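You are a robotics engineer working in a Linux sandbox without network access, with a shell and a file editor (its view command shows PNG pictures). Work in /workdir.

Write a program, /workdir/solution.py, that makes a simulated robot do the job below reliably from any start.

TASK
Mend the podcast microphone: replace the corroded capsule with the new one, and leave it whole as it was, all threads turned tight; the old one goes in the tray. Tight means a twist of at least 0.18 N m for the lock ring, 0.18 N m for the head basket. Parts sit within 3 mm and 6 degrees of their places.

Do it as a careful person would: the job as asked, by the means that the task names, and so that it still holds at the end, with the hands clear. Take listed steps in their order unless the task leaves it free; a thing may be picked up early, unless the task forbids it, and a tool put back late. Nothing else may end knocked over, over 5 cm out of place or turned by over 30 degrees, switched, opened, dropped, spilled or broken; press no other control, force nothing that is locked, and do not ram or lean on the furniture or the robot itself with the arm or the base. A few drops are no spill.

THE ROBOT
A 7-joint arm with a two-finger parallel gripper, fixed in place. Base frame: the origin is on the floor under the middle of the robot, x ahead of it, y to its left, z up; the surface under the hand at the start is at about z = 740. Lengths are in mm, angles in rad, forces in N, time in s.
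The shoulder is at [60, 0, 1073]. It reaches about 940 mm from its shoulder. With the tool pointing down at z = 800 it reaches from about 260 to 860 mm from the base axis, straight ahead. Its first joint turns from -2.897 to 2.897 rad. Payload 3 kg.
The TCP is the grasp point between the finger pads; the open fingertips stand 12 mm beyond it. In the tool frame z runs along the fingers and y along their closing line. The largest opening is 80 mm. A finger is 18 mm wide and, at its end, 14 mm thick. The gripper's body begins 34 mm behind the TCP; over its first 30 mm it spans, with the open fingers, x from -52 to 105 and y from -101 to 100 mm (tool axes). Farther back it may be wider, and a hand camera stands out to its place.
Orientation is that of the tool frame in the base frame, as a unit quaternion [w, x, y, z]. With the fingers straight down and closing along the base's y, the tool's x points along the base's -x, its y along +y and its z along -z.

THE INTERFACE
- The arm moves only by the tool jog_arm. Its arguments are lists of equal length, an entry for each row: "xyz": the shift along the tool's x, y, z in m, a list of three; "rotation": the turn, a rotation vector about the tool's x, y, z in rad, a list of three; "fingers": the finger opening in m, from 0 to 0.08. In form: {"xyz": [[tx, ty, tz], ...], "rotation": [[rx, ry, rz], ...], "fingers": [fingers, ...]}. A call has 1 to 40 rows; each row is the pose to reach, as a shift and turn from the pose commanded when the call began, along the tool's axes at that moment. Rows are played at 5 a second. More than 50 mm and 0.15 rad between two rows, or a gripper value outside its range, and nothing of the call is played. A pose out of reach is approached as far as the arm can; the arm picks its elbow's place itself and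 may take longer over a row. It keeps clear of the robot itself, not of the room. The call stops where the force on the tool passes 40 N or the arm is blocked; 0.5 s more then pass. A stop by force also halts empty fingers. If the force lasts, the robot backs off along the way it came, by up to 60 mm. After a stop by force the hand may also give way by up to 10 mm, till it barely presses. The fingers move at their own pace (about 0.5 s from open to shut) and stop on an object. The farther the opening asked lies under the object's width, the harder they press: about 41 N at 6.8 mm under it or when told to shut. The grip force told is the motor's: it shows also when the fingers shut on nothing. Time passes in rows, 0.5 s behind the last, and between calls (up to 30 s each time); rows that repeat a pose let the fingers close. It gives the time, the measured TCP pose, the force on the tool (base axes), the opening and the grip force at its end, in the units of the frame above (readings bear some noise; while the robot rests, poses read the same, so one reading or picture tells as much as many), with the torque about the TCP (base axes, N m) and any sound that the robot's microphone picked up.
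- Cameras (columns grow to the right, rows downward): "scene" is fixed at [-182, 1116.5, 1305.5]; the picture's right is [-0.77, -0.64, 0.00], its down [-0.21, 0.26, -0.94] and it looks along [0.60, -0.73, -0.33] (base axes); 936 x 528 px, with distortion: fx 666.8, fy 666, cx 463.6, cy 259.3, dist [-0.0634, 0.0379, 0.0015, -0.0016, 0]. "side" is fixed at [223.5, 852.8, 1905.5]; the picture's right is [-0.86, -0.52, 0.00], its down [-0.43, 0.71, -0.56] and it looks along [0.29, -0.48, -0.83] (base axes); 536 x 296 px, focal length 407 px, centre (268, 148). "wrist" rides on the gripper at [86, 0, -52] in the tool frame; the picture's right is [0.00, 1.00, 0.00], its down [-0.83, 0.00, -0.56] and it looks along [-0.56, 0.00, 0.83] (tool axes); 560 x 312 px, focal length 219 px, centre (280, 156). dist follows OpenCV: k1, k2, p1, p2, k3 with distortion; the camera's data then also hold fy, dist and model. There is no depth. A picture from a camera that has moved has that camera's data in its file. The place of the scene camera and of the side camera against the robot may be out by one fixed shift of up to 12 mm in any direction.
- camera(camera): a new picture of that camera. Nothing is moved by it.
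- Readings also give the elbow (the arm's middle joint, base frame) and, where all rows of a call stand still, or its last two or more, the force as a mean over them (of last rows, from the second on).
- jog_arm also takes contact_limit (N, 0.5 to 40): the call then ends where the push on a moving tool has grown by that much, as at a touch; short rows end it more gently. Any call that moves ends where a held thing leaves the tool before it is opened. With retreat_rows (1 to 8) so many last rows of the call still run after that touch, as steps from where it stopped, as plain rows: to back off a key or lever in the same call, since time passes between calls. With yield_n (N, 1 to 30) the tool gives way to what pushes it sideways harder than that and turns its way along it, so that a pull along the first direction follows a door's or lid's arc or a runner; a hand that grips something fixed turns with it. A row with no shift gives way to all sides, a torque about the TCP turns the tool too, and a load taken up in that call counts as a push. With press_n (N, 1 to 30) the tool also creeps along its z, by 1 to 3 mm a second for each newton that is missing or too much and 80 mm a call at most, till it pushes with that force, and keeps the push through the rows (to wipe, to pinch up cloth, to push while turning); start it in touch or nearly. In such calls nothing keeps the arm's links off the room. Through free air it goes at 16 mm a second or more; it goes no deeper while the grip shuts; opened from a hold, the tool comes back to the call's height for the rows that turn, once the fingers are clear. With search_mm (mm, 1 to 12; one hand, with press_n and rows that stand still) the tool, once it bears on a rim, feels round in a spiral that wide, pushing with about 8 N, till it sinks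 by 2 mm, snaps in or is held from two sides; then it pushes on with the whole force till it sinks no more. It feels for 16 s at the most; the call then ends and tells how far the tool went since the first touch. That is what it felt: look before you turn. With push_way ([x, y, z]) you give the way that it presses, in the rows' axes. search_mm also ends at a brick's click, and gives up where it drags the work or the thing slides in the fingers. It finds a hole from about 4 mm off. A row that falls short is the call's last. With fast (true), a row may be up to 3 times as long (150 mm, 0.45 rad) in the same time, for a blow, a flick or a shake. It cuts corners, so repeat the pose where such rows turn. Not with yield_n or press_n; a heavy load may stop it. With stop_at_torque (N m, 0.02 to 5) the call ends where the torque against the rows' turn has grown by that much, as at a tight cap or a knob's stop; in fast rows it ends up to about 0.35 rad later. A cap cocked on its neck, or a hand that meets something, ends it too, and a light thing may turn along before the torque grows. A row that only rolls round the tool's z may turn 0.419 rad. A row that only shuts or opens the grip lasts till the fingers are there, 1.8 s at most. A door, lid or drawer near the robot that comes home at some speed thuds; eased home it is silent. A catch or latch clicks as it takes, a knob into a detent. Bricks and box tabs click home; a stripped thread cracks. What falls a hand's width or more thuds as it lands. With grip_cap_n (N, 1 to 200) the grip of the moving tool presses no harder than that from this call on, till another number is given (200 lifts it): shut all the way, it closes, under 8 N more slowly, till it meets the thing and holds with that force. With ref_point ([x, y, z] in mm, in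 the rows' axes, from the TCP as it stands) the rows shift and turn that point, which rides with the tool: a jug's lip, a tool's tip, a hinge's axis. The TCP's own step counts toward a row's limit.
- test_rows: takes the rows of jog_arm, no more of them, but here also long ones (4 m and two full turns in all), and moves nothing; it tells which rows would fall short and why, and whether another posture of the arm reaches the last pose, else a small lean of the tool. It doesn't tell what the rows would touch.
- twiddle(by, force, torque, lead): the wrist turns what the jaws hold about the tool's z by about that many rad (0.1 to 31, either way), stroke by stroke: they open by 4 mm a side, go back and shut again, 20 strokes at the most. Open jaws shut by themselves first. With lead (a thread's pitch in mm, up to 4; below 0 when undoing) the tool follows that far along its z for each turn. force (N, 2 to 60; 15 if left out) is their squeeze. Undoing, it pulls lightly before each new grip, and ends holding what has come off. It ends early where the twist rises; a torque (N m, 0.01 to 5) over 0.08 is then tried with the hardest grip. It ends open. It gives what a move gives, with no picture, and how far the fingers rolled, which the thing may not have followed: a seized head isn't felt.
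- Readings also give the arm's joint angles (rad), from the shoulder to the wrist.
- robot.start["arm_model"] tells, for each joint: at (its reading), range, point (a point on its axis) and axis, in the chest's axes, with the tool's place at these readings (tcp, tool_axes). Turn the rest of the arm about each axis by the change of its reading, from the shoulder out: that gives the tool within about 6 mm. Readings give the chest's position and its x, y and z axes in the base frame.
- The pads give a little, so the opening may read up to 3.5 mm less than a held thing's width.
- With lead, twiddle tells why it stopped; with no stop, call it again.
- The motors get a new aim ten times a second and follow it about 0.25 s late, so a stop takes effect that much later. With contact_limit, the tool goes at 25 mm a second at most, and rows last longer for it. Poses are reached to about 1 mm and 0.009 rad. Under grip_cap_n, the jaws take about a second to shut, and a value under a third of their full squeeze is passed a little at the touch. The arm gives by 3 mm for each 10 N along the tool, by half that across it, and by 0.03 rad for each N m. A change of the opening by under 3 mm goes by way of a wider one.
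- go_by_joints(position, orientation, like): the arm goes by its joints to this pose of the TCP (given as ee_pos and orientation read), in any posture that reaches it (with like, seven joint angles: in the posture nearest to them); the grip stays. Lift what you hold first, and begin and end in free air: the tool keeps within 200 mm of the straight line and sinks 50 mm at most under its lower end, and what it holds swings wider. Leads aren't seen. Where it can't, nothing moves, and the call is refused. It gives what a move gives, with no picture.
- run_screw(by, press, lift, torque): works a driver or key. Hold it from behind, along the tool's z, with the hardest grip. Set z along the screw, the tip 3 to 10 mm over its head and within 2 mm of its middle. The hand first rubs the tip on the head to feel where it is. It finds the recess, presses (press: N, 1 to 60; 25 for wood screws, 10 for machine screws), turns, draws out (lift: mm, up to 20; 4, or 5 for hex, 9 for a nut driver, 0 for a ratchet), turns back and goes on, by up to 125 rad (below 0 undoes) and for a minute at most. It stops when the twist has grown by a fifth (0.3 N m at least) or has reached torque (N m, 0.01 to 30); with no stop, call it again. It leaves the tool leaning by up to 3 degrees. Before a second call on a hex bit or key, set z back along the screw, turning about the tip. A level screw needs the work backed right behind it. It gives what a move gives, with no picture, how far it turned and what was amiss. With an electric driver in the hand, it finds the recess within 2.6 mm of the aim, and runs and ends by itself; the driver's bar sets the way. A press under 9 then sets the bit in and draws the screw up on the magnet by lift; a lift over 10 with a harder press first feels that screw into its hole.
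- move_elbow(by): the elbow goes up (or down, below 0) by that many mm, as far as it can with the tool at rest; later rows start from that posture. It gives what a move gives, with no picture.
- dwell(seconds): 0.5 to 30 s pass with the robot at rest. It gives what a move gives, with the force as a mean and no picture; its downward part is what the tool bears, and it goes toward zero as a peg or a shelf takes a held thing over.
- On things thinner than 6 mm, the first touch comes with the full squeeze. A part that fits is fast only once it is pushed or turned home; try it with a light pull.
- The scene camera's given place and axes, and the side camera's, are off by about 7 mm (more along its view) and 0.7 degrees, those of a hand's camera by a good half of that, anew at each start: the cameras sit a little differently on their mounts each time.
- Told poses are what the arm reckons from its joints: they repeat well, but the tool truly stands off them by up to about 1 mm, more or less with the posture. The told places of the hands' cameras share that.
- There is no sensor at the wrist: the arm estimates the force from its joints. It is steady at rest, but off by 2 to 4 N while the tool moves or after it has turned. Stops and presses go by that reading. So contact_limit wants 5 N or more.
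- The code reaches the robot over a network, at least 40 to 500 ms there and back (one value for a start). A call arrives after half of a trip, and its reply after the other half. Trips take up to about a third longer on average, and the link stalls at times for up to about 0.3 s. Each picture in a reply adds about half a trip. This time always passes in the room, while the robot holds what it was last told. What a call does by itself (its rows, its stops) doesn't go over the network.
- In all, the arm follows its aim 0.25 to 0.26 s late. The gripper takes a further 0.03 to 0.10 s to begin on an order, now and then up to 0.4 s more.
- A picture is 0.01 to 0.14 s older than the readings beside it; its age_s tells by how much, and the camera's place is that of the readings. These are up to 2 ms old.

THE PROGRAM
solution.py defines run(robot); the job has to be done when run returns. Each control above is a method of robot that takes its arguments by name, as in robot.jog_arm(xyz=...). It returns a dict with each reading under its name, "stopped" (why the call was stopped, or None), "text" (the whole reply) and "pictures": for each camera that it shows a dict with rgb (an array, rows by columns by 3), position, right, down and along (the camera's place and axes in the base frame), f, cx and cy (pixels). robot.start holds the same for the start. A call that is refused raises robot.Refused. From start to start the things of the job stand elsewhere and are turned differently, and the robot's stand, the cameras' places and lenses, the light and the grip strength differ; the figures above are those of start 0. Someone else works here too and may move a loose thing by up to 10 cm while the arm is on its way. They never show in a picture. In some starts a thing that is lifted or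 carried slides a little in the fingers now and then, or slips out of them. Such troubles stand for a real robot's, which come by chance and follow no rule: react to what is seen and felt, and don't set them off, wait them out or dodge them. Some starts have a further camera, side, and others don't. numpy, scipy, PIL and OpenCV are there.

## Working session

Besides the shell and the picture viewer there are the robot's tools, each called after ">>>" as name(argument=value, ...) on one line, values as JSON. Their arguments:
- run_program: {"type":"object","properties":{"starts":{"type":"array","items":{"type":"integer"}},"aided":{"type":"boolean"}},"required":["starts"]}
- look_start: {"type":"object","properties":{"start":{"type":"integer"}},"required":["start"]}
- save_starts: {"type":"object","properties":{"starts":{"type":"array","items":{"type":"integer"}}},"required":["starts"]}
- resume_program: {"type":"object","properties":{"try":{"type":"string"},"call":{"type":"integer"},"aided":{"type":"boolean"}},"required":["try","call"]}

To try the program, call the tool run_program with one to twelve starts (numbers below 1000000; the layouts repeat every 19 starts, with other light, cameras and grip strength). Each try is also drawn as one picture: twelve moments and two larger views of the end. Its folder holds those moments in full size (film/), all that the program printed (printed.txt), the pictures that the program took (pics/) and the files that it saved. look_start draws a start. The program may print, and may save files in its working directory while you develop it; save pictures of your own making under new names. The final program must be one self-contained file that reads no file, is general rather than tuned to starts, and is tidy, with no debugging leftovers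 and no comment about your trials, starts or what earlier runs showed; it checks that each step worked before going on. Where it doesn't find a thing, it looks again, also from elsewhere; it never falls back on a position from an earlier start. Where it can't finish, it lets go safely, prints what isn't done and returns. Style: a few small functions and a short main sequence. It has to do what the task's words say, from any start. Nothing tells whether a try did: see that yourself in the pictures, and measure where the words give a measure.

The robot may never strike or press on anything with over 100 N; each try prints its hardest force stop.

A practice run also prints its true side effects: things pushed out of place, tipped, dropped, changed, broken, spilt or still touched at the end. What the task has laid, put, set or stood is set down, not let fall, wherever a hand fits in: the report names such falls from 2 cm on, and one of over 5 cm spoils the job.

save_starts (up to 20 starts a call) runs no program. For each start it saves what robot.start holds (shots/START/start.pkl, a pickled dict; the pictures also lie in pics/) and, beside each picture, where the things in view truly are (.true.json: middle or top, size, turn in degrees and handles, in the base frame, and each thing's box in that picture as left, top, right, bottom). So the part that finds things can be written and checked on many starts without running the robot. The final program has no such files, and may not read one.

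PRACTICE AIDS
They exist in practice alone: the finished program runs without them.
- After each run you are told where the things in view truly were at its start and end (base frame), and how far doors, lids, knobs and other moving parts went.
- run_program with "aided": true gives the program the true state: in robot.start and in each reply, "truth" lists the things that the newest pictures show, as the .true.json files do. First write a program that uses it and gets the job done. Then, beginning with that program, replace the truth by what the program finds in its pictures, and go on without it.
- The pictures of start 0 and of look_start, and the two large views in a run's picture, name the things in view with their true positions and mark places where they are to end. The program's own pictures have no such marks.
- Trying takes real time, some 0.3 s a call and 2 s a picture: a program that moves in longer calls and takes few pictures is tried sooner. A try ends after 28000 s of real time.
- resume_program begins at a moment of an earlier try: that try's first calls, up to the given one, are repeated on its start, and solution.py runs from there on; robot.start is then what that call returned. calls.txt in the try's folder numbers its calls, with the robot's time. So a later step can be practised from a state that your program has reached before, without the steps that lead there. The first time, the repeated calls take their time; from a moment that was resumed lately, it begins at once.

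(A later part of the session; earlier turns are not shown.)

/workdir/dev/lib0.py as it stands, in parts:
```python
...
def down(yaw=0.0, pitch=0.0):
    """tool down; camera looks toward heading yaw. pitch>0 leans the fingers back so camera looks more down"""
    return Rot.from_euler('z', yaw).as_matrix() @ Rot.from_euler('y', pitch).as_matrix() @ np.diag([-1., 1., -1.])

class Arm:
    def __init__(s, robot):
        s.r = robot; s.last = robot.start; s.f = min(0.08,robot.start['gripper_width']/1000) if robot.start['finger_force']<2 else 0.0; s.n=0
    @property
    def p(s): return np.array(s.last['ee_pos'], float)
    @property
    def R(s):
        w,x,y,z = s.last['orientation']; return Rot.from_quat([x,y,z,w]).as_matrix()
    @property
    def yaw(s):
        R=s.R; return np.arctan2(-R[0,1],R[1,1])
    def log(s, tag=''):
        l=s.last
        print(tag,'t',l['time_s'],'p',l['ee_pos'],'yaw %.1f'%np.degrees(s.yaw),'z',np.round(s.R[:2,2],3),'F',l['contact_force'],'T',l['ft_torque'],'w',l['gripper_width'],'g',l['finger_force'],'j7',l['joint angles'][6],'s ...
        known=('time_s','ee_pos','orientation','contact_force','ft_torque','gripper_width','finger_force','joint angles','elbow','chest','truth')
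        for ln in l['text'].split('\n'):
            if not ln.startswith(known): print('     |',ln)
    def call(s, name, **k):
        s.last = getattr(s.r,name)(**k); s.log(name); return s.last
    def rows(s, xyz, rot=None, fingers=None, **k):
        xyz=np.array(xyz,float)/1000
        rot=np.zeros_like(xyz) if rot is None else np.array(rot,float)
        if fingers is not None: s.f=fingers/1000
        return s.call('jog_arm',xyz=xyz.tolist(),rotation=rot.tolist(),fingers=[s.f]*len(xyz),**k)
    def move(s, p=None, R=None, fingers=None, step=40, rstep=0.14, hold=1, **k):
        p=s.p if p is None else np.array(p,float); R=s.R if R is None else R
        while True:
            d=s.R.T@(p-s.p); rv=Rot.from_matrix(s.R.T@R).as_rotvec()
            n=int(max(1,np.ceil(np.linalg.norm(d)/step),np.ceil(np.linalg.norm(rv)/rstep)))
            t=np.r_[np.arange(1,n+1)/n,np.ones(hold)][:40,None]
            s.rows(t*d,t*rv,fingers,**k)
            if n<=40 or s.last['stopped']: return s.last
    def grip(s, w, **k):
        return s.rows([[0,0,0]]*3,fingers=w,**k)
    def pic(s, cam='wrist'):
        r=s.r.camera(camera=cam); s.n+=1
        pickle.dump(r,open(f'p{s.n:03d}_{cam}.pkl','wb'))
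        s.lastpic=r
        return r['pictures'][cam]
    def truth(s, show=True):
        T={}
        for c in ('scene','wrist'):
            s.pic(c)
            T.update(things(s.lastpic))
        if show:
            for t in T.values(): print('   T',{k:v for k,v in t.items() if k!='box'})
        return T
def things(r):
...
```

```bash
cd /workdir; ls runs/003_start0 runs/003_start0/pics; grep -v "joints allow" runs/003_start0/printed.txt | cut -c1-260 | head -50; cat runs/003_start0/calls.txt | cut -c1-100 | tail -8
cat > dev/mont.py <<'E'
import sys,pickle,cv2,numpy as np
def load(f):
    if f.endswith('.pkl'):
        return list(pickle.load(open(f,'rb'))['pictures'].values())[0]['rgb'][...,::-1]
    return cv2.imread(f)
# usage: mont.py cols scale crop(x0,y0,x1,y1|-) files
cols=int(sys.argv[1]); sc=float(sys.argv[2]); crop=sys.argv[3]
ims=[]
for f in sys.argv[4:]:
    im=load(f)
    if crop!='-':
        x0,y0,x1,y1=map(int,crop.split(',')); im=im[y0:y1,x0:x1]
    im=cv2.resize(im,None,fx=sc,fy=sc,interpolation=cv2.INTER_CUBIC)
    if ims and im.shape!=ims[0].shape: im=cv2.resize(im,ims[0].shape[1::-1])
    cv2.putText(im,'/'.join(f.split('/')[1:])[-40:],(3,12),0,0.4,(0,255,255),1)
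    ims.append(im)
while len(ims)%cols: ims.append(ims[0]*0)
cv2.imwrite('/workdir/pics/m.png',np.vstack([np.hstack(ims[i:i+cols]) for i in range(0,len(ims),cols)]))
E
python3 dev/mont.py 3 1.1 - runs/003_start0/p0*wrist.pkl
```

```text
runs/003_start0:
calls.txt
film
film.png
p001_wrist.pkl
p002_wrist.pkl
p003_wrist.pkl
p004_wrist.pkl
p005_wrist.pkl
p006_wrist.pkl
p007_wrist.pkl
p008_wrist.pkl
p009_wrist.pkl
p010_wrist.pkl
p011_wrist.pkl
p012_wrist.pkl
p013_scene.pkl
p014_wrist.pkl
pics
printed.txt
solution.py

runs/003_start0/pics:
000_scene.json
000_scene.png
000_side.json
000_side.png
000_wrist.json
000_wrist.png
002_wrist.json
002_wrist.png
004_wrist.json
004_wrist.png
007_wrist.json
007_wrist.png
010_wrist.json
010_wrist.png
013_wrist.json
013_wrist.png
015_wrist.json
015_wrist.png
018_wrist.json
018_wrist.png
021_wrist.json
021_wrist.png
024_wrist.json
024_wrist.png
026_wrist.json
026_wrist.png
028_wrist.json
028_wrist.png
032_wrist.json
032_wrist.png
036_scene.json
036_scene.png
037_wrist.json
037_wrist.png
[{'name': 'new capsule', 'centre': [514.0, 475.0, 772.0], 'size': [28.0, 28.0, 36.0], 'yaw': -63.0, 'tilt': 0, 'foot_top_z': [754.0, 790.0]}, {'name': 'head basket', 'centre': [530.0, 310.0, 846.0], 'size': [52.0, 52.0, 64.0], 'yaw': -90.0, 'tilt': 0, 'foot_to
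jog_arm t 2.2 p [560.2, 309.8, 1019.3] yaw -0.1 z [0.197 0.004] F [-0.8, 0.1, 0.0] T [0.02, -0.21, 0.02] w 79.9 g 0.0 j7 0.668 stop None
jog_arm t 4.1 p [689.5, 400.0, 980.2] yaw -0.0 z [ 0.203 -0.004] F [1.2, 1.1, 0.3] T [0.06, 0.0, 0.02] w 79.9 g 0.1 j7 0.613 stop None
jog_arm t 6.7 p [690.3, 240.4, 979.7] yaw 0.1 z [0.195 0.002] F [0.9, -0.1, -0.2] T [0.05, 0.17, 0.17] w 79.9 g 0.1 j7 0.384 stop None
jog_arm t 9.8 p [514.9, 474.7, 950.0] yaw 0.2 z [0.004 0.   ] F [1.2, 0.1, -1.1] T [0.01, -0.02, -0.01] w 79.9 g 0.0 j7 0.803 stop None
jog_arm t 11.4 p [512.9, 475.0, 814.9] yaw -0.3 z [-0.    -0.002] F [0.5, 0.3, 0.7] T [0.0, 0.06, 0.01] w 79.9 g 0.1 j7 0.815 stop None
jog_arm t 13.8 p [514.2, 474.7, 815.4] yaw 57.2 z [-0.002 -0.001] F [-1.2, 3.2, 0.4] T [-0.34, -0.1, 0.03] w 79.9 g 0.1 j7 -0.093 stop None
jog_arm t 17.7 p [514.1, 475.2, 814.6] yaw -57.2 z [-0.002  0.001] F [2.2, -1.4, 1.2] T [0.08, -0.04, -0.13] w 79.9 g 0.1 j7 1.677 stop None
jog_arm t 20.2 p [513.8, 475.5, 816.0] yaw -110.4 z [-0.001  0.002] F [1.4, -2.7, 0.8] T [0.44, 0.17, -0.23] w 79.9 g 0.0 j7 2.073 stop None
     | out of reach, approached as far as the arm can: row 8 (row 8: joint 7 at its end (1 is at the shoulder); short by 0.0 mm and 0.07 rad)
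jog_arm t 23.8 p [514.6, 474.8, 814.5] yaw 0.2 z [0.002 0.004] F [2.6, -0.2, 0.0] T [0.06, 0.42, -0.04] w 79.9 g 0.1 j7 0.147 stop None
jog_arm t 24.8 p [514.0, 474.3, 779.5] yaw -0.5 z [ 0.002 -0.008] F [0.3, 2.1, 0.5] T [-0.26, 0.08, 0.01] w 79.9 g 0.0 j7 0.161 stop None
jog_arm t 26.4 p [513.7, 474.6, 930.6] yaw -0.0 z [ 0.    -0.002] F [1.2, 0.9, 0.6] T [-0.01, 0.06, 0.02] w 79.9 g 0.1 j7 0.171 stop None
jog_arm t 28.2 p [530.9, 310.5, 929.2] yaw 0.1 z [-0.     0.004] F [1.9, -0.7, -1.0] T [0.1, 0.25, -0.05] w 79.9 g 0.0 j7 -0.171 stop None
jog_arm t 29.3 p [530.1, 310.0, 894.1] yaw 0.1 z [-0.     0.004] F [0.6, 0.0, 0.2] T [0.06, 0.08, 0.06] w 79.9 g 0.2 j7 -0.18 stop None
jog_arm t 30.9 p [529.7, 309.7, 858.4] yaw 0.1 z [-0.     0.004] F [0.7, 1.7, -0.4] T [-0.13, -0.08, 0.18] w 79.9 g 0.0 j7 -0.194 stop None
jog_arm t 31.9 p [529.8, 309.8, 858.6] yaw 0.1 z [-0.002 -0.008] F [0.5, 1.2, 0.0] T [-0.17, 0.0, 0.17] w 79.9 g 0.1 j7 -0.187 stop None
jog_arm t 34.6 p [529.7, 310.2, 858.6] yaw 0.1 z [-0.002 -0.006] F [0.0, 0.2, 0.9] T [0.0, -0.07, 0.14] w 50.0 g 24.8 j7 -0.187 stop None
     | mean force: [0.42, 0.87, 0.49]
twiddle t 96.8 p [529.7, 310.9, 860.9] yaw -99.7 z [ 0.012 -0.008] F [-0.7, 3.7, 0.6] T [-0.4, 0.14, 0.14] w 74.7 g 0.0 j7 -3.541 stop None
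     | mean force: [-0.75, 3.22, 0.65]
     | fingers rolled: -13.98
     | strokes: 6
   T {'name': 'new capsule', 'centre': [514.0, 475.0, 772.0], 'size': [28.0, 28.0, 36.0], 'yaw': -63.0, 'tilt': 0, 'foot_top_z': [754.0, 790.0]}
   T {'name': 'head basket', 'centre': [530.0, 310.0, 848.0], 'size': [52.0, 52.0, 64.0], 'yaw': -8.0, 'tilt': 0, 'foot_top_z': [816.0, 880.0]}
   T {'name': 'tray', 'top': [530.0, 20.0, 758.0], 'size': [100.0, 80.0], 'yaw': -90.0}
   T {'name': 'podcast microphone', 'centre': [530.0, 310.0, 793.0], 'size': [128.0, 128.0, 79.0], 'yaw': -90.0, 'tilt': 0, 'foot_top_z': [754.0, 833.0]}
   T {'name': 'beige kit board', 'centre': [580.0, 310.0, 753.0], 'size': [740.0, 300.0, 26.0], 'yaw': -90.0, 'tilt': 0, 'foot_top_z': [740.0, 766.0]}
   T {'name': 'red scrap tray', 'centre': [530.0, 20.0, 765.0], 'size': [110.0, 90.0, 22.0], 'yaw': -90.0, 'tilt': 0, 'foot_top_z': [754.0, 776.0]}
   T {'name': 'microphone leaflet', 'centre': [850.0, 356.0, 873.0], 'size': [420.0, 193.0, 265.0], 'yaw': -89.0, 'tilt': 0, 'foot_top_z': [740.0, 1005.0]}
24 29.3 s camera
25 30.9 s jog_arm
26 31.9 s jog_arm
27 31.9 s camera
28 34.6 s jog_arm
29 96.8 s twiddle
30 96.8 s camera
31 96.9 s camera
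```

View /workdir/pics/m.png

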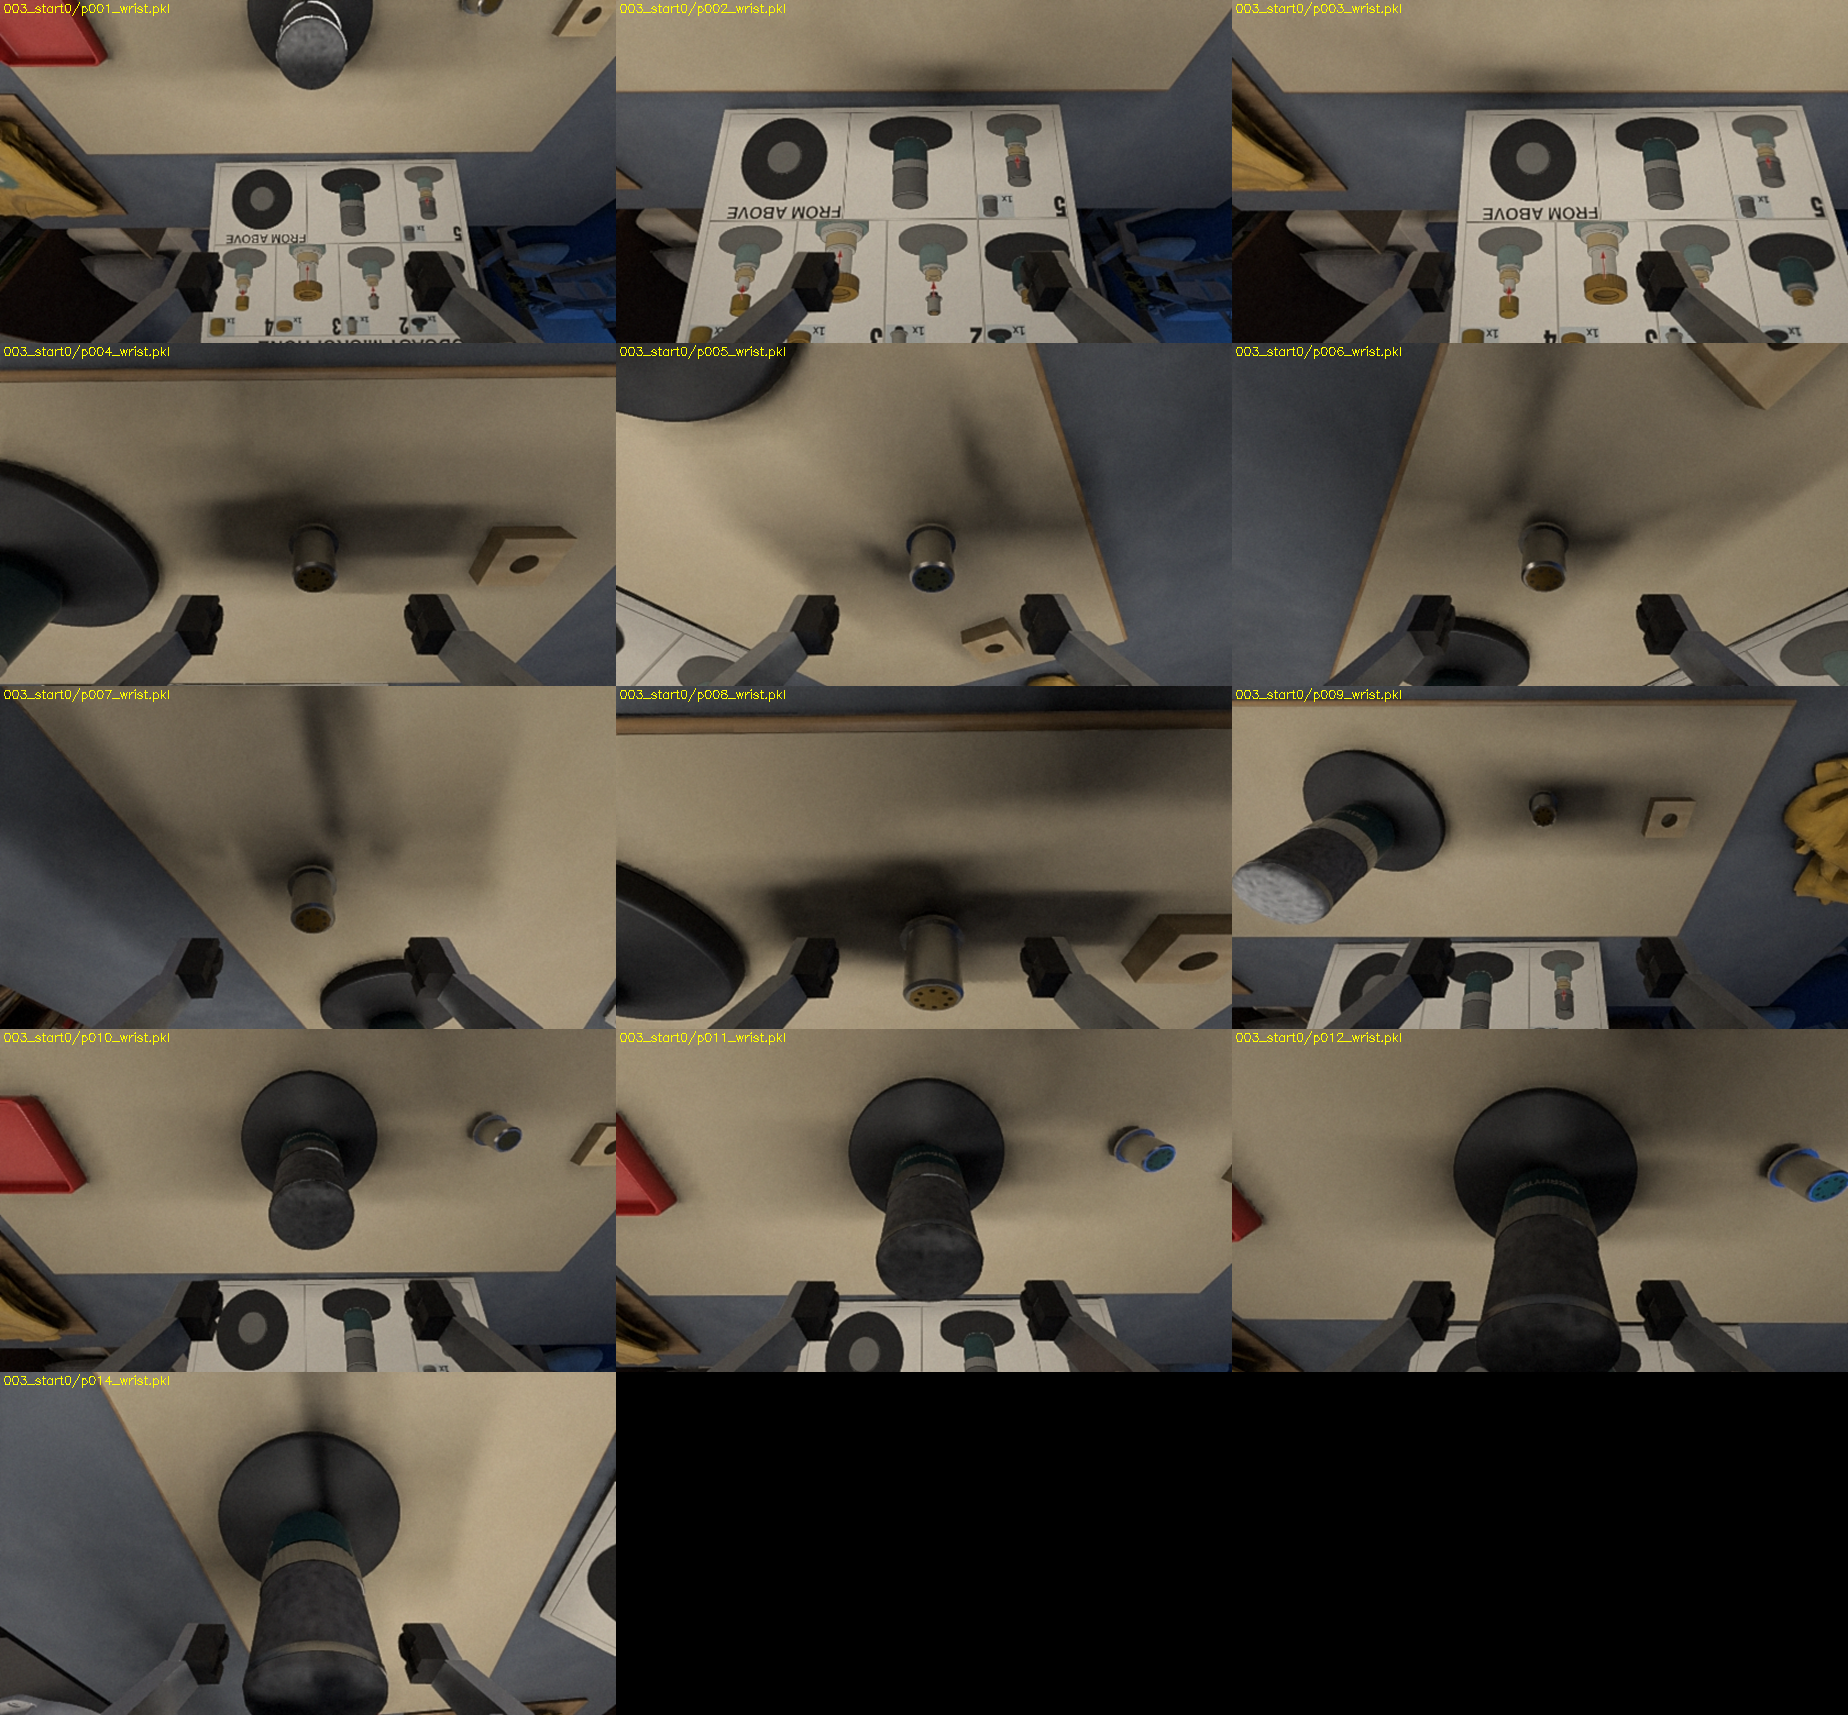

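```bash
cd /workdir; sed -i "s/'chest','truth')/'chest','truth','joints allow','mean force')/" dev/lib0.py; cat > dev/e2.py <<'E'
def run(robot):
    a=Arm(robot)
    for i in range(3):
        a.call('twiddle',by=-25,force=30,lead=-1.0)
        if a.last['finger_force']>3: break
    a.f=0
    a.truth()
    a.move(a.p+[0,0,20],step=5)
    a.move(a.p+[0,0,70]); a.pic()
    a.move([530,180,a.p[2]],down(0)); a.truth()
    a.move([530,180,815])
    a.move([530,180,785],step=3,contact_limit=6)
    a.grip(80)
    a.move([530,180,930])
    a.move([530,310,900],down(0)); a.truth()
    a.move([530,310,860],down(0)); a.pic()
E
cat dev/lib0.py dev/e2.py > solution.py
```

```text
(no output)
```

>>> resume_program(try="003_start0", call=31, aided=true)

```text
start 0: the program ran to its end; ended at 147 s after 20 calls; force stops 0; side effects: none; picture: runs/004_start0/film.png
truly, at the start (base frame, mm): new capsule middle [514.0, 475.0, 772.0], turned -63.0 degrees; head basket middle [530.0, 310.0, 846.0], turned -90.0 degrees; tray top [530.0, 20.0, 758.0], turned -90.0 degrees; podcast microphone middle [530.0, 310.0, 793.0], turned -90.0 degrees
truly, at the end (base frame, mm): new capsule middle [514.0, 475.0, 772.0], turned -63.0 degrees; foam insert middle [530.0, 310.0, 853.0], turned -90.0 degrees; lock ring middle [530.0, 310.0, 833.0], turned -90.0 degrees; head basket middle [525.0, 170.0, 779.0], turned -2.0 degrees; tray top [530.0, 20.0, 758.0], turned -90.0 degrees; podcast microphone middle [530.0, 310.0, 793.0], turned -90.0 degrees; beige kit board middle [580.0, 310.0, 753.0], turned -90.0 degrees; red scrap tray middle [530.0, 20.0, 765.0], turned -90.0 degrees; microphone leaflet middle [850.0, 356.0, 873.0], turned -89.0 degrees
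[1.7, -1.2, -1.9] T [0.01, 0.19, 0.09] w 49.6 g 27.9 j7 -3.644 stop None
     | out of reach, approached as far as the arm can: row 7 (row 7: joint 2, 7 at its end (1 is at the shoulder); short by 5.0 mm and 0.017 rad)
jog_arm t 144.1 p [523.1, 227.2, 865.2] yaw -77.1 z [ 0.012 -0.007] F [1.9, -0.7, -1.8] T [-0.07, 0.24, 0.06] w 79.5 g 0.0 j7 -3.644 stop None
jog_arm t 144.8 p [523.5, 218.0, 880.1] yaw -77.7 z [ 0.012 -0.004] F [1.3, -0.5, -0.2] T [-0.21, 0.02, -0.01] w 79.5 g 0.1 j7 -3.646 stop None
     | out of reach, approached as far as the arm can: row 1 (row 1: joint 2, 7 at its end (1 is at the shoulder); short by 10.0 mm and 0.017 rad)
jog_arm t 145.6 p [523.5, 218.3, 879.9] yaw -77.7 z [ 0.012 -0.007] F [0.4, -0.8, -1.2] T [-0.21, 0.15, 0.16] w 79.5 g 0.1 j7 -3.643 stop None
     | out of reach, approached as far as the arm can: row 1 (row 1: joint 7 at its end (1 is at the shoulder); short by 9.0 mm and 0.14 rad)
   T {'name': 'new capsule', 'centre': [514.0, 475.0, 772.0], 'size': [28.0, 28.0, 36.0], 'yaw': -63.0, 'tilt': 0, 'foot_top_z': [754.0, 790.0]}
   T {'name': 'foam insert', 'centre': [530.0, 310.0, 853.0], 'size': [36.0, 36.0, 28.0], 'yaw': -90.0, 'tilt': 0, 'foot_top_z': [839.0, 867.0]}
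   T {'name': 'lock ring', 'centre': [530.0, 310.0, 833.0], 'size': [38.0, 38.0, 12.0], 'yaw': -90.0, 'tilt': 0, 'foot_top_z': [827.0, 839.0]}
   T {'name': 'head basket', 'centre': [525.0, 170.0, 779.0], 'size': [52.0, 52.0, 64.0], 'yaw': -2.0, 'tilt': 91, 'foot_top_z': [749.0, 810.0]}
   T {'name': 'tray', 'top': [530.0, 20.0, 758.0], 'size': [100.0, 80.0], 'yaw': -90.0}
   T {'name': 'podcast microphone', 'centre': [530.0, 310.0, 793.0], 'size': [128.0, 128.0, 79.0], 'yaw': -90.0, 'tilt': 0, 'foot_top_z': [754.0, 833.0]}
   T {'name': 'beige kit board', 'centre': [580.0, 310.0, 753.0], 'size': [740.0, 300.0, 26.0], 'yaw': -90.0, 'tilt': 0, 'foot_top_z': [740.0, 766.0]}
   T {'name': 'red scrap tray', 'centre': [530.0, 20.0, 765.0], 'size': [110.0, 90.0, 22.0], 'yaw': -90.0, 'tilt': 0, 'foot_top_z': [754.0, 776.0]}
   T {'name': 'microphone leaflet', 'centre': [850.0, 356.0, 873.0], 'size': [420.0, 193.0, 265.0], 'yaw': -89.0, 'tilt': 0, 'foot_top_z': [740.0, 1005.0]}
jog_arm t 146.7 p [522.5, 219.5, 880.0] yaw -77.7 z [ 0.012 -0.007] F [0.0, -1.6, 0.2] T [-0.09, 0.14, 0.15] w 79.5 g 0.1 j7 -3.643 stop None
     | out of reach, approached as far as the arm can: row 1 (row 1: joint 2, 7 at its end (1 is at the shoulder); short by 8.0 mm and 0.14 rad)
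```

```bash
cd /workdir; grep -v "   T {" runs/004_start0/printed.txt | cut -c1-260 | head -50; python3 -c "
import pickle,glob
for f in sorted(glob.glob('runs/00[34]_start0/p0*.pkl')): r=pickle.load(open(f,'rb')); print(f,r['joint angles'],r['elbow'])
"; python3 dev/mont.py 2 1 - runs/004_start0/p0*scene.pkl
```

```text
twiddle t 129.9 p [529.7, 310.7, 867.0] yaw -99.5 z [0.002 0.004] F [0.2, 3.0, -0.7] T [-0.55, 0.15, 0.13] w 49.6 g 27.0 j7 -3.533 stop it has come off its thread and is still held
     | fingers rolled: -6.283
     | strokes: 3
     | stopped: it has come off its thread and is still held
jog_arm t 131.6 p [529.4, 311.0, 887.0] yaw -99.5 z [0.002 0.004] F [0.2, 3.7, -2.4] T [-0.31, 0.19, 0.16] w 49.6 g 27.8 j7 -3.56 stop None
jog_arm t 132.8 p [529.7, 310.7, 956.9] yaw -99.5 z [0.002 0.004] F [0.2, 3.3, -1.5] T [-0.18, 0.27, 0.08] w 49.6 g 28.0 j7 -3.553 stop None
jog_arm t 135.1 p [528.9, 278.4, 957.0] yaw -74.8 z [0.001 0.002] F [0.8, 3.1, -1.6] T [-0.24, 0.22, 0.02] w 49.6 g 27.4 j7 -3.639 stop None
     | out of reach, approached as far as the arm can: row 4 (row 4: joint 7 at its end (1 is at the shoulder); short by 7.0 mm and 0.105 rad)
jog_arm t 136.3 p [527.1, 253.4, 919.1] yaw -75.3 z [0.002 0.003] F [0.7, 3.5, -1.2] T [-0.34, 0.21, 0.0] w 49.6 g 27.3 j7 -3.646 stop None
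     | out of reach, approached as far as the arm can: row 2 (row 2: joint 2, 7 at its end (1 is at the shoulder); short by 24.0 mm and 0.017 rad)
jog_arm t 138.6 p [525.5, 243.3, 898.5] yaw -76.2 z [0.003 0.   ] F [-0.8, -1.3, 0.3] T [0.18, -0.12, 0.11] w 49.6 g 27.5 j7 -3.643 stop None
     | out of reach, approached as far as the arm can: row 9 (row 9: joint 2, 7 at its end (1 is at the shoulder); short by 4.0 mm and 0.017 rad)
jog_arm t 140.8 p [524.6, 235.1, 880.5] yaw -76.7 z [ 0.008 -0.003] F [0.3, 1.5, -0.2] T [-0.01, -0.02, -0.12] w 49.6 g 28.1 j7 -3.643 stop None
     | out of reach, approached as far as the arm can: row 8 (row 8: joint 2, 7 at its end (1 is at the shoulder); short by 5.0 mm and 0.017 rad)
jog_arm t 142.7 p [523.1, 227.2, 865.2] yaw -77.1 z [ 0.012 -0.007] F [1.7, -1.2, -1.9] T [0.01, 0.19, 0.09] w 49.6 g 27.9 j7 -3.644 stop None
     | out of reach, approached as far as the arm can: row 7 (row 7: joint 2, 7 at its end (1 is at the shoulder); short by 5.0 mm and 0.017 rad)
jog_arm t 144.1 p [523.1, 227.2, 865.2] yaw -77.1 z [ 0.012 -0.007] F [1.9, -0.7, -1.8] T [-0.07, 0.24, 0.06] w 79.5 g 0.0 j7 -3.644 stop None
jog_arm t 144.8 p [523.5, 218.0, 880.1] yaw -77.7 z [ 0.012 -0.004] F [1.3, -0.5, -0.2] T [-0.21, 0.02, -0.01] w 79.5 g 0.1 j7 -3.646 stop None
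     | out of reach, approached as far as the arm can: row 1 (row 1: joint 2, 7 at its end (1 is at the shoulder); short by 10.0 mm and 0.017 rad)
jog_arm t 145.6 p [523.5, 218.3, 879.9] yaw -77.7 z [ 0.012 -0.007] F [0.4, -0.8, -1.2] T [-0.21, 0.15, 0.16] w 79.5 g 0.1 j7 -3.643 stop None
     | out of reach, approached as far as the arm can: row 1 (row 1: joint 7 at its end (1 is at the shoulder); short by 9.0 mm and 0.14 rad)
jog_arm t 146.7 p [522.5, 219.5, 880.0] yaw -77.7 z [ 0.012 -0.007] F [0.0, -1.6, 0.2] T [-0.09, 0.14, 0.15] w 79.5 g 0.1 j7 -3.643 stop None
     | out of reach, approached as far as the arm can: row 1 (row 1: joint 2, 7 at its end (1 is at the shoulder); short by 8.0 mm and 0.14 rad)Traceback (most recent call last):
  File "<string>", line 3, in <module>
    for f in sorted(glob.glob('runs/00[34]_start0/p0*.pkl')): r=pickle.load(open(f,'rb')); print(f,r['joint angles'],r['elbow'])
                                                                                                   ~^^^^^^^^^^^^^^^^
KeyError: 'joint angles'
```

View /workdir/pics/m.png

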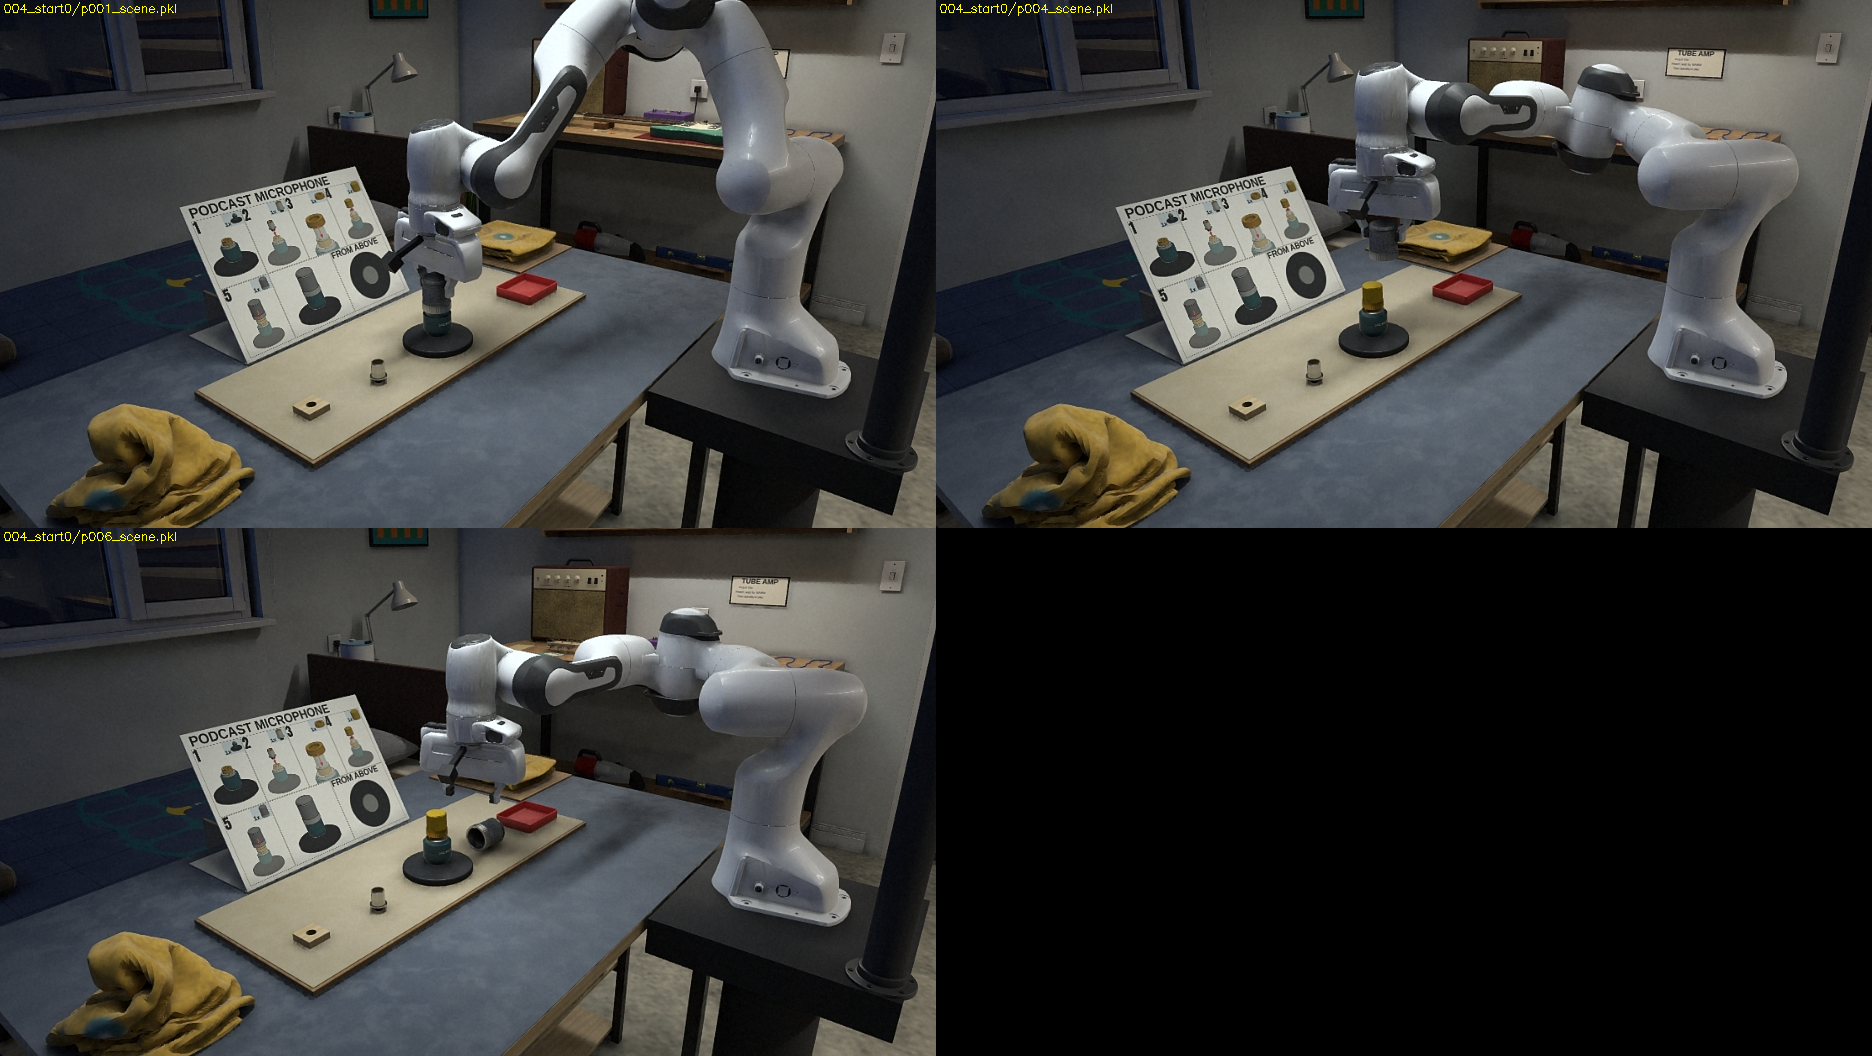

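```bash
cd /workdir; python3 - <<'E'
s=open('dev/lib0.py').read()
i=s.index("    def move("); j=s.index("    def grip(")
s=s[:i]+'''    @property
    def wyaw(s):
        ref=np.arctan2(s.p[1],s.p[0]-60)-s.last['joint angles'][6]
        return ref+(s.yaw-ref+np.pi)%(2*np.pi)-np.pi
    def move(s, p=None, yaw=None, pitch=0, fingers=None, step=40, rstep=0.14, hold=1, **k):
        p=s.p if p is None else np.array(p,float); yaw=s.wyaw if yaw is None else yaw
        while True:
            d=s.R.T@(p-s.p); dy=yaw-s.wyaw
            rest=Rot.from_matrix((Rot.from_euler('z',dy).as_matrix()@s.R).T@down(yaw,pitch)).as_rotvec()
            n=int(max(1,np.ceil(np.linalg.norm(d)/step),np.ceil((np.linalg.norm(rest)+abs(dy))/rstep)))
            t=np.r_[np.arange(1,n+1)/n,np.ones(hold)][:40]
            t=t[abs(t*dy)<3.1]
            rv=[(Rot.from_rotvec(s.R[2]*dy*u)*Rot.from_rotvec(rest*u)).as_rotvec() for u in t]
            s.rows(t[:,None]*d,rv,fingers,**k)
            if t[-1]==1 or s.last['stopped'] or 'out of reach' in s.last['text']: return s.last
'''+s[j:]
s=s.replace("'j7',l['joint angles'][6]","'j7',l['joint angles'][6],'el',round(l['elbow'][2])")
s=s.replace("for t in T.values(): print('   T',{k:v for k,v in t.items() if k!='box'})","""for t in T.values():
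                if any(w in t['name'] for w in ('capsule','foam','ring','basket','podcast')): print('   T',t['name'],t['centre'],t['size'],t['yaw'],t['tilt'],t['foot_top_z'])""")
open('dev/lib0.py','w').write(s)
E
cat > dev/e2.py <<'E'
def park(a,xy,z):
    a.move([*xy,a.p[2]],0)
    a.move([*xy,z+8])
    a.move([*xy,z-6],step=1,contact_limit=5)
    a.grip(80); a.pic()
    a.move([*xy,890])
def run(robot):
    a=Arm(robot)
    a.move(a.p+[0,0,60])
    park(a,[560,170],798)
    a.move([530,310,890],0); a.truth()
    a.move([530,310,856],0,step=10); a.pic()
    a.grip(0,grip_cap_n=6);a.grip(0)
    a.move(a.p+[0,0,6],step=2);a.move(a.p+[0,0,40],step=5); a.truth()
    park(a,[640,230],771)
    a.move([530,310,890],0); a.truth()
    a.move([530,310,860],0,step=10); a.pic()
    a.move([530,310,840],0,step=10); a.pic()
    a.grip(0,grip_cap_n=30)
    for i in range(4):
        a.call('twiddle',by=-25,force=30,lead=-1.0)
        a.truth()
        if a.last['finger_force']>3: break
    a.move(a.p+[0,0,40],step=5); a.pic()
    park(a,[640,390],767)
    a.move([530,310,890],0); a.truth()
    a.move([530,310,852],0,step=10); a.pic()
    a.grip(0,grip_cap_n=30)
    for i in range(5):
        a.move(a.p+[0,0,2],step=1,hold=3)
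    a.move(a.p+[0,0,30],step=5); a.truth()
    park(a,[480,210],780)
    a.move([530,310,890],0); a.truth()
    a.move([530,310,850],0,step=10); a.pic()
    a.move([585,310,850],0,step=10); a.pic()
E
cat dev/lib0.py dev/e2.py > solution.py; sed -n 30,36p runs/004_start0/calls.txt
```

```text
30 96.8 s camera
31 96.9 s camera
32 129.9 s twiddle
33 129.9 s camera
34 130.0 s camera
35 131.6 s jog_arm
36 132.8 s jog_arm
```

>>> resume_program(try="004_start0", call=32, aided=true)

```text
start 0: the program ran to its end; ended at 318 s after 75 calls; force stops 0; side effects: none; picture: runs/005_start0/film.png
truly, at the start (base frame, mm): new capsule middle [514.0, 475.0, 772.0], turned -63.0 degrees; head basket middle [530.0, 310.0, 846.0], turned -90.0 degrees; tray top [530.0, 20.0, 758.0], turned -90.0 degrees; podcast microphone middle [530.0, 310.0, 793.0], turned -90.0 degrees
truly, at the end (base frame, mm): new capsule middle [514.0, 475.0, 772.0], turned -63.0 degrees; foam insert middle [640.0, 229.0, 768.0], turned -90.0 degrees; lock ring middle [640.0, 390.0, 760.0], turned 76.0 degrees; head basket middle [561.0, 170.0, 786.0], turned 91.0 degrees; corroded capsule middle [480.0, 210.0, 772.0], turned -91.0 degrees; tray top [530.0, 20.0, 758.0], turned -90.0 degrees; podcast microphone middle [530.0, 310.0, 793.0], turned -90.0 degrees; beige kit board middle [580.0, 310.0, 753.0], turned -90.0 degrees; microphone leaflet middle [850.0, 356.0, 873.0], turned -89.0 degrees; red scrap tray middle [530.0, 20.0, 765.0], turned -90.0 degrees
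1.5 g 23.8 j7 0.635 el 1349 stop None
   T new capsule [514.0, 475.0, 772.0] [28.0, 28.0, 36.0] -63.0 0 [754.0, 790.0]
   T foam insert [640.0, 229.0, 768.0] [36.0, 36.0, 28.0] -90.0 0 [754.0, 782.0]
   T lock ring [640.0, 390.0, 760.0] [38.0, 38.0, 12.0] 76.0 0 [754.0, 766.0]
   T head basket [561.0, 170.0, 786.0] [52.0, 52.0, 64.0] 91.0 0 [754.0, 818.0]
   T corroded capsule [530.0, 310.0, 880.0] [28.0, 28.0, 36.0] -90.0 0 [862.0, 898.0]
   T podcast microphone [530.0, 310.0, 793.0] [128.0, 128.0, 79.0] -90.0 0 [754.0, 833.0]
jog_arm t 306.2 p [479.8, 210.4, 892.1] yaw -0.3 z [ 0.006 -0.   ] F [0.2, -1.3, 0.8] T [0.0, 0.15, -0.09] w 21.5 g 24.0 j7 0.492 el 1381 stop None
jog_arm t 307.5 p [479.7, 209.9, 787.9] yaw -0.3 z [-0.    -0.002] F [-1.6, -1.1, 0.0] T [0.01, 0.04, 0.04] w 21.5 g 23.8 j7 0.567 el 1338 stop None
jog_arm t 309.5 p [480.0, 210.2, 783.8] yaw -0.3 z [-0.    -0.002] F [0.6, 0.9, 0.2] T [-0.06, 0.03, -0.03] w 21.5 g 23.7 j7 0.569 el 1335 stop stopped in row 7: the force on the tool changed by as much as was asked; the commanded pose now lies on the row's line, as far along as the tool got
     | stopped in row 7: the force on the tool changed by as much as was asked; the commanded pose now lies on the row's line, as far along as the tool got
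jog_arm t 311.0 p [480.0, 210.1, 783.8] yaw -0.3 z [-0.    -0.002] F [0.7, 1.2, 0.5] T [-0.13, 0.02, -0.01] w 79.9 g 0.0 j7 0.569 el 1335 stop None
jog_arm t 312.5 p [480.4, 209.7, 889.5] yaw -0.3 z [-0.    -0.002] F [1.9, 0.4, 0.7] T [-0.05, 0.04, -0.01] w 79.9 g 0.0 j7 0.49 el 1380 stop None
jog_arm t 313.8 p [529.6, 310.3, 890.6] yaw -0.0 z [-0.006  0.006] F [0.4, -1.1, -0.8] T [0.11, 0.03, -0.03] w 79.9 g 0.0 j7 0.639 el 1349 stop None
   T new capsule [514.0, 475.0, 772.0] [28.0, 28.0, 36.0] -63.0 0 [754.0, 790.0]
   T foam insert [640.0, 229.0, 768.0] [36.0, 36.0, 28.0] -90.0 0 [754.0, 782.0]
   T lock ring [640.0, 390.0, 760.0] [38.0, 38.0, 12.0] 76.0 0 [754.0, 766.0]
   T head basket [561.0, 170.0, 786.0] [52.0, 52.0, 64.0] 91.0 0 [754.0, 818.0]
   T corroded capsule [480.0, 210.0, 772.0] [28.0, 28.0, 36.0] -91.0 0 [754.0, 790.0]
   T podcast microphone [530.0, 310.0, 793.0] [128.0, 128.0, 79.0] -90.0 0 [754.0, 833.0]
jog_arm t 315.8 p [530.0, 310.1, 850.0] yaw 0.1 z [0. 0.] F [0.1, -0.6, 1.1] T [0.26, -0.18, -0.08] w 79.9 g 0.1 j7 0.668 el 1333 stop None
jog_arm t 317.8 p [585.5, 309.3, 849.9] yaw -0.0 z [0. 0.] F [1.3, 0.8, -0.3] T [-0.2, -0.15, 0.08] w 79.9 g 0.0 j7 0.614 el 1311 stop None
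```

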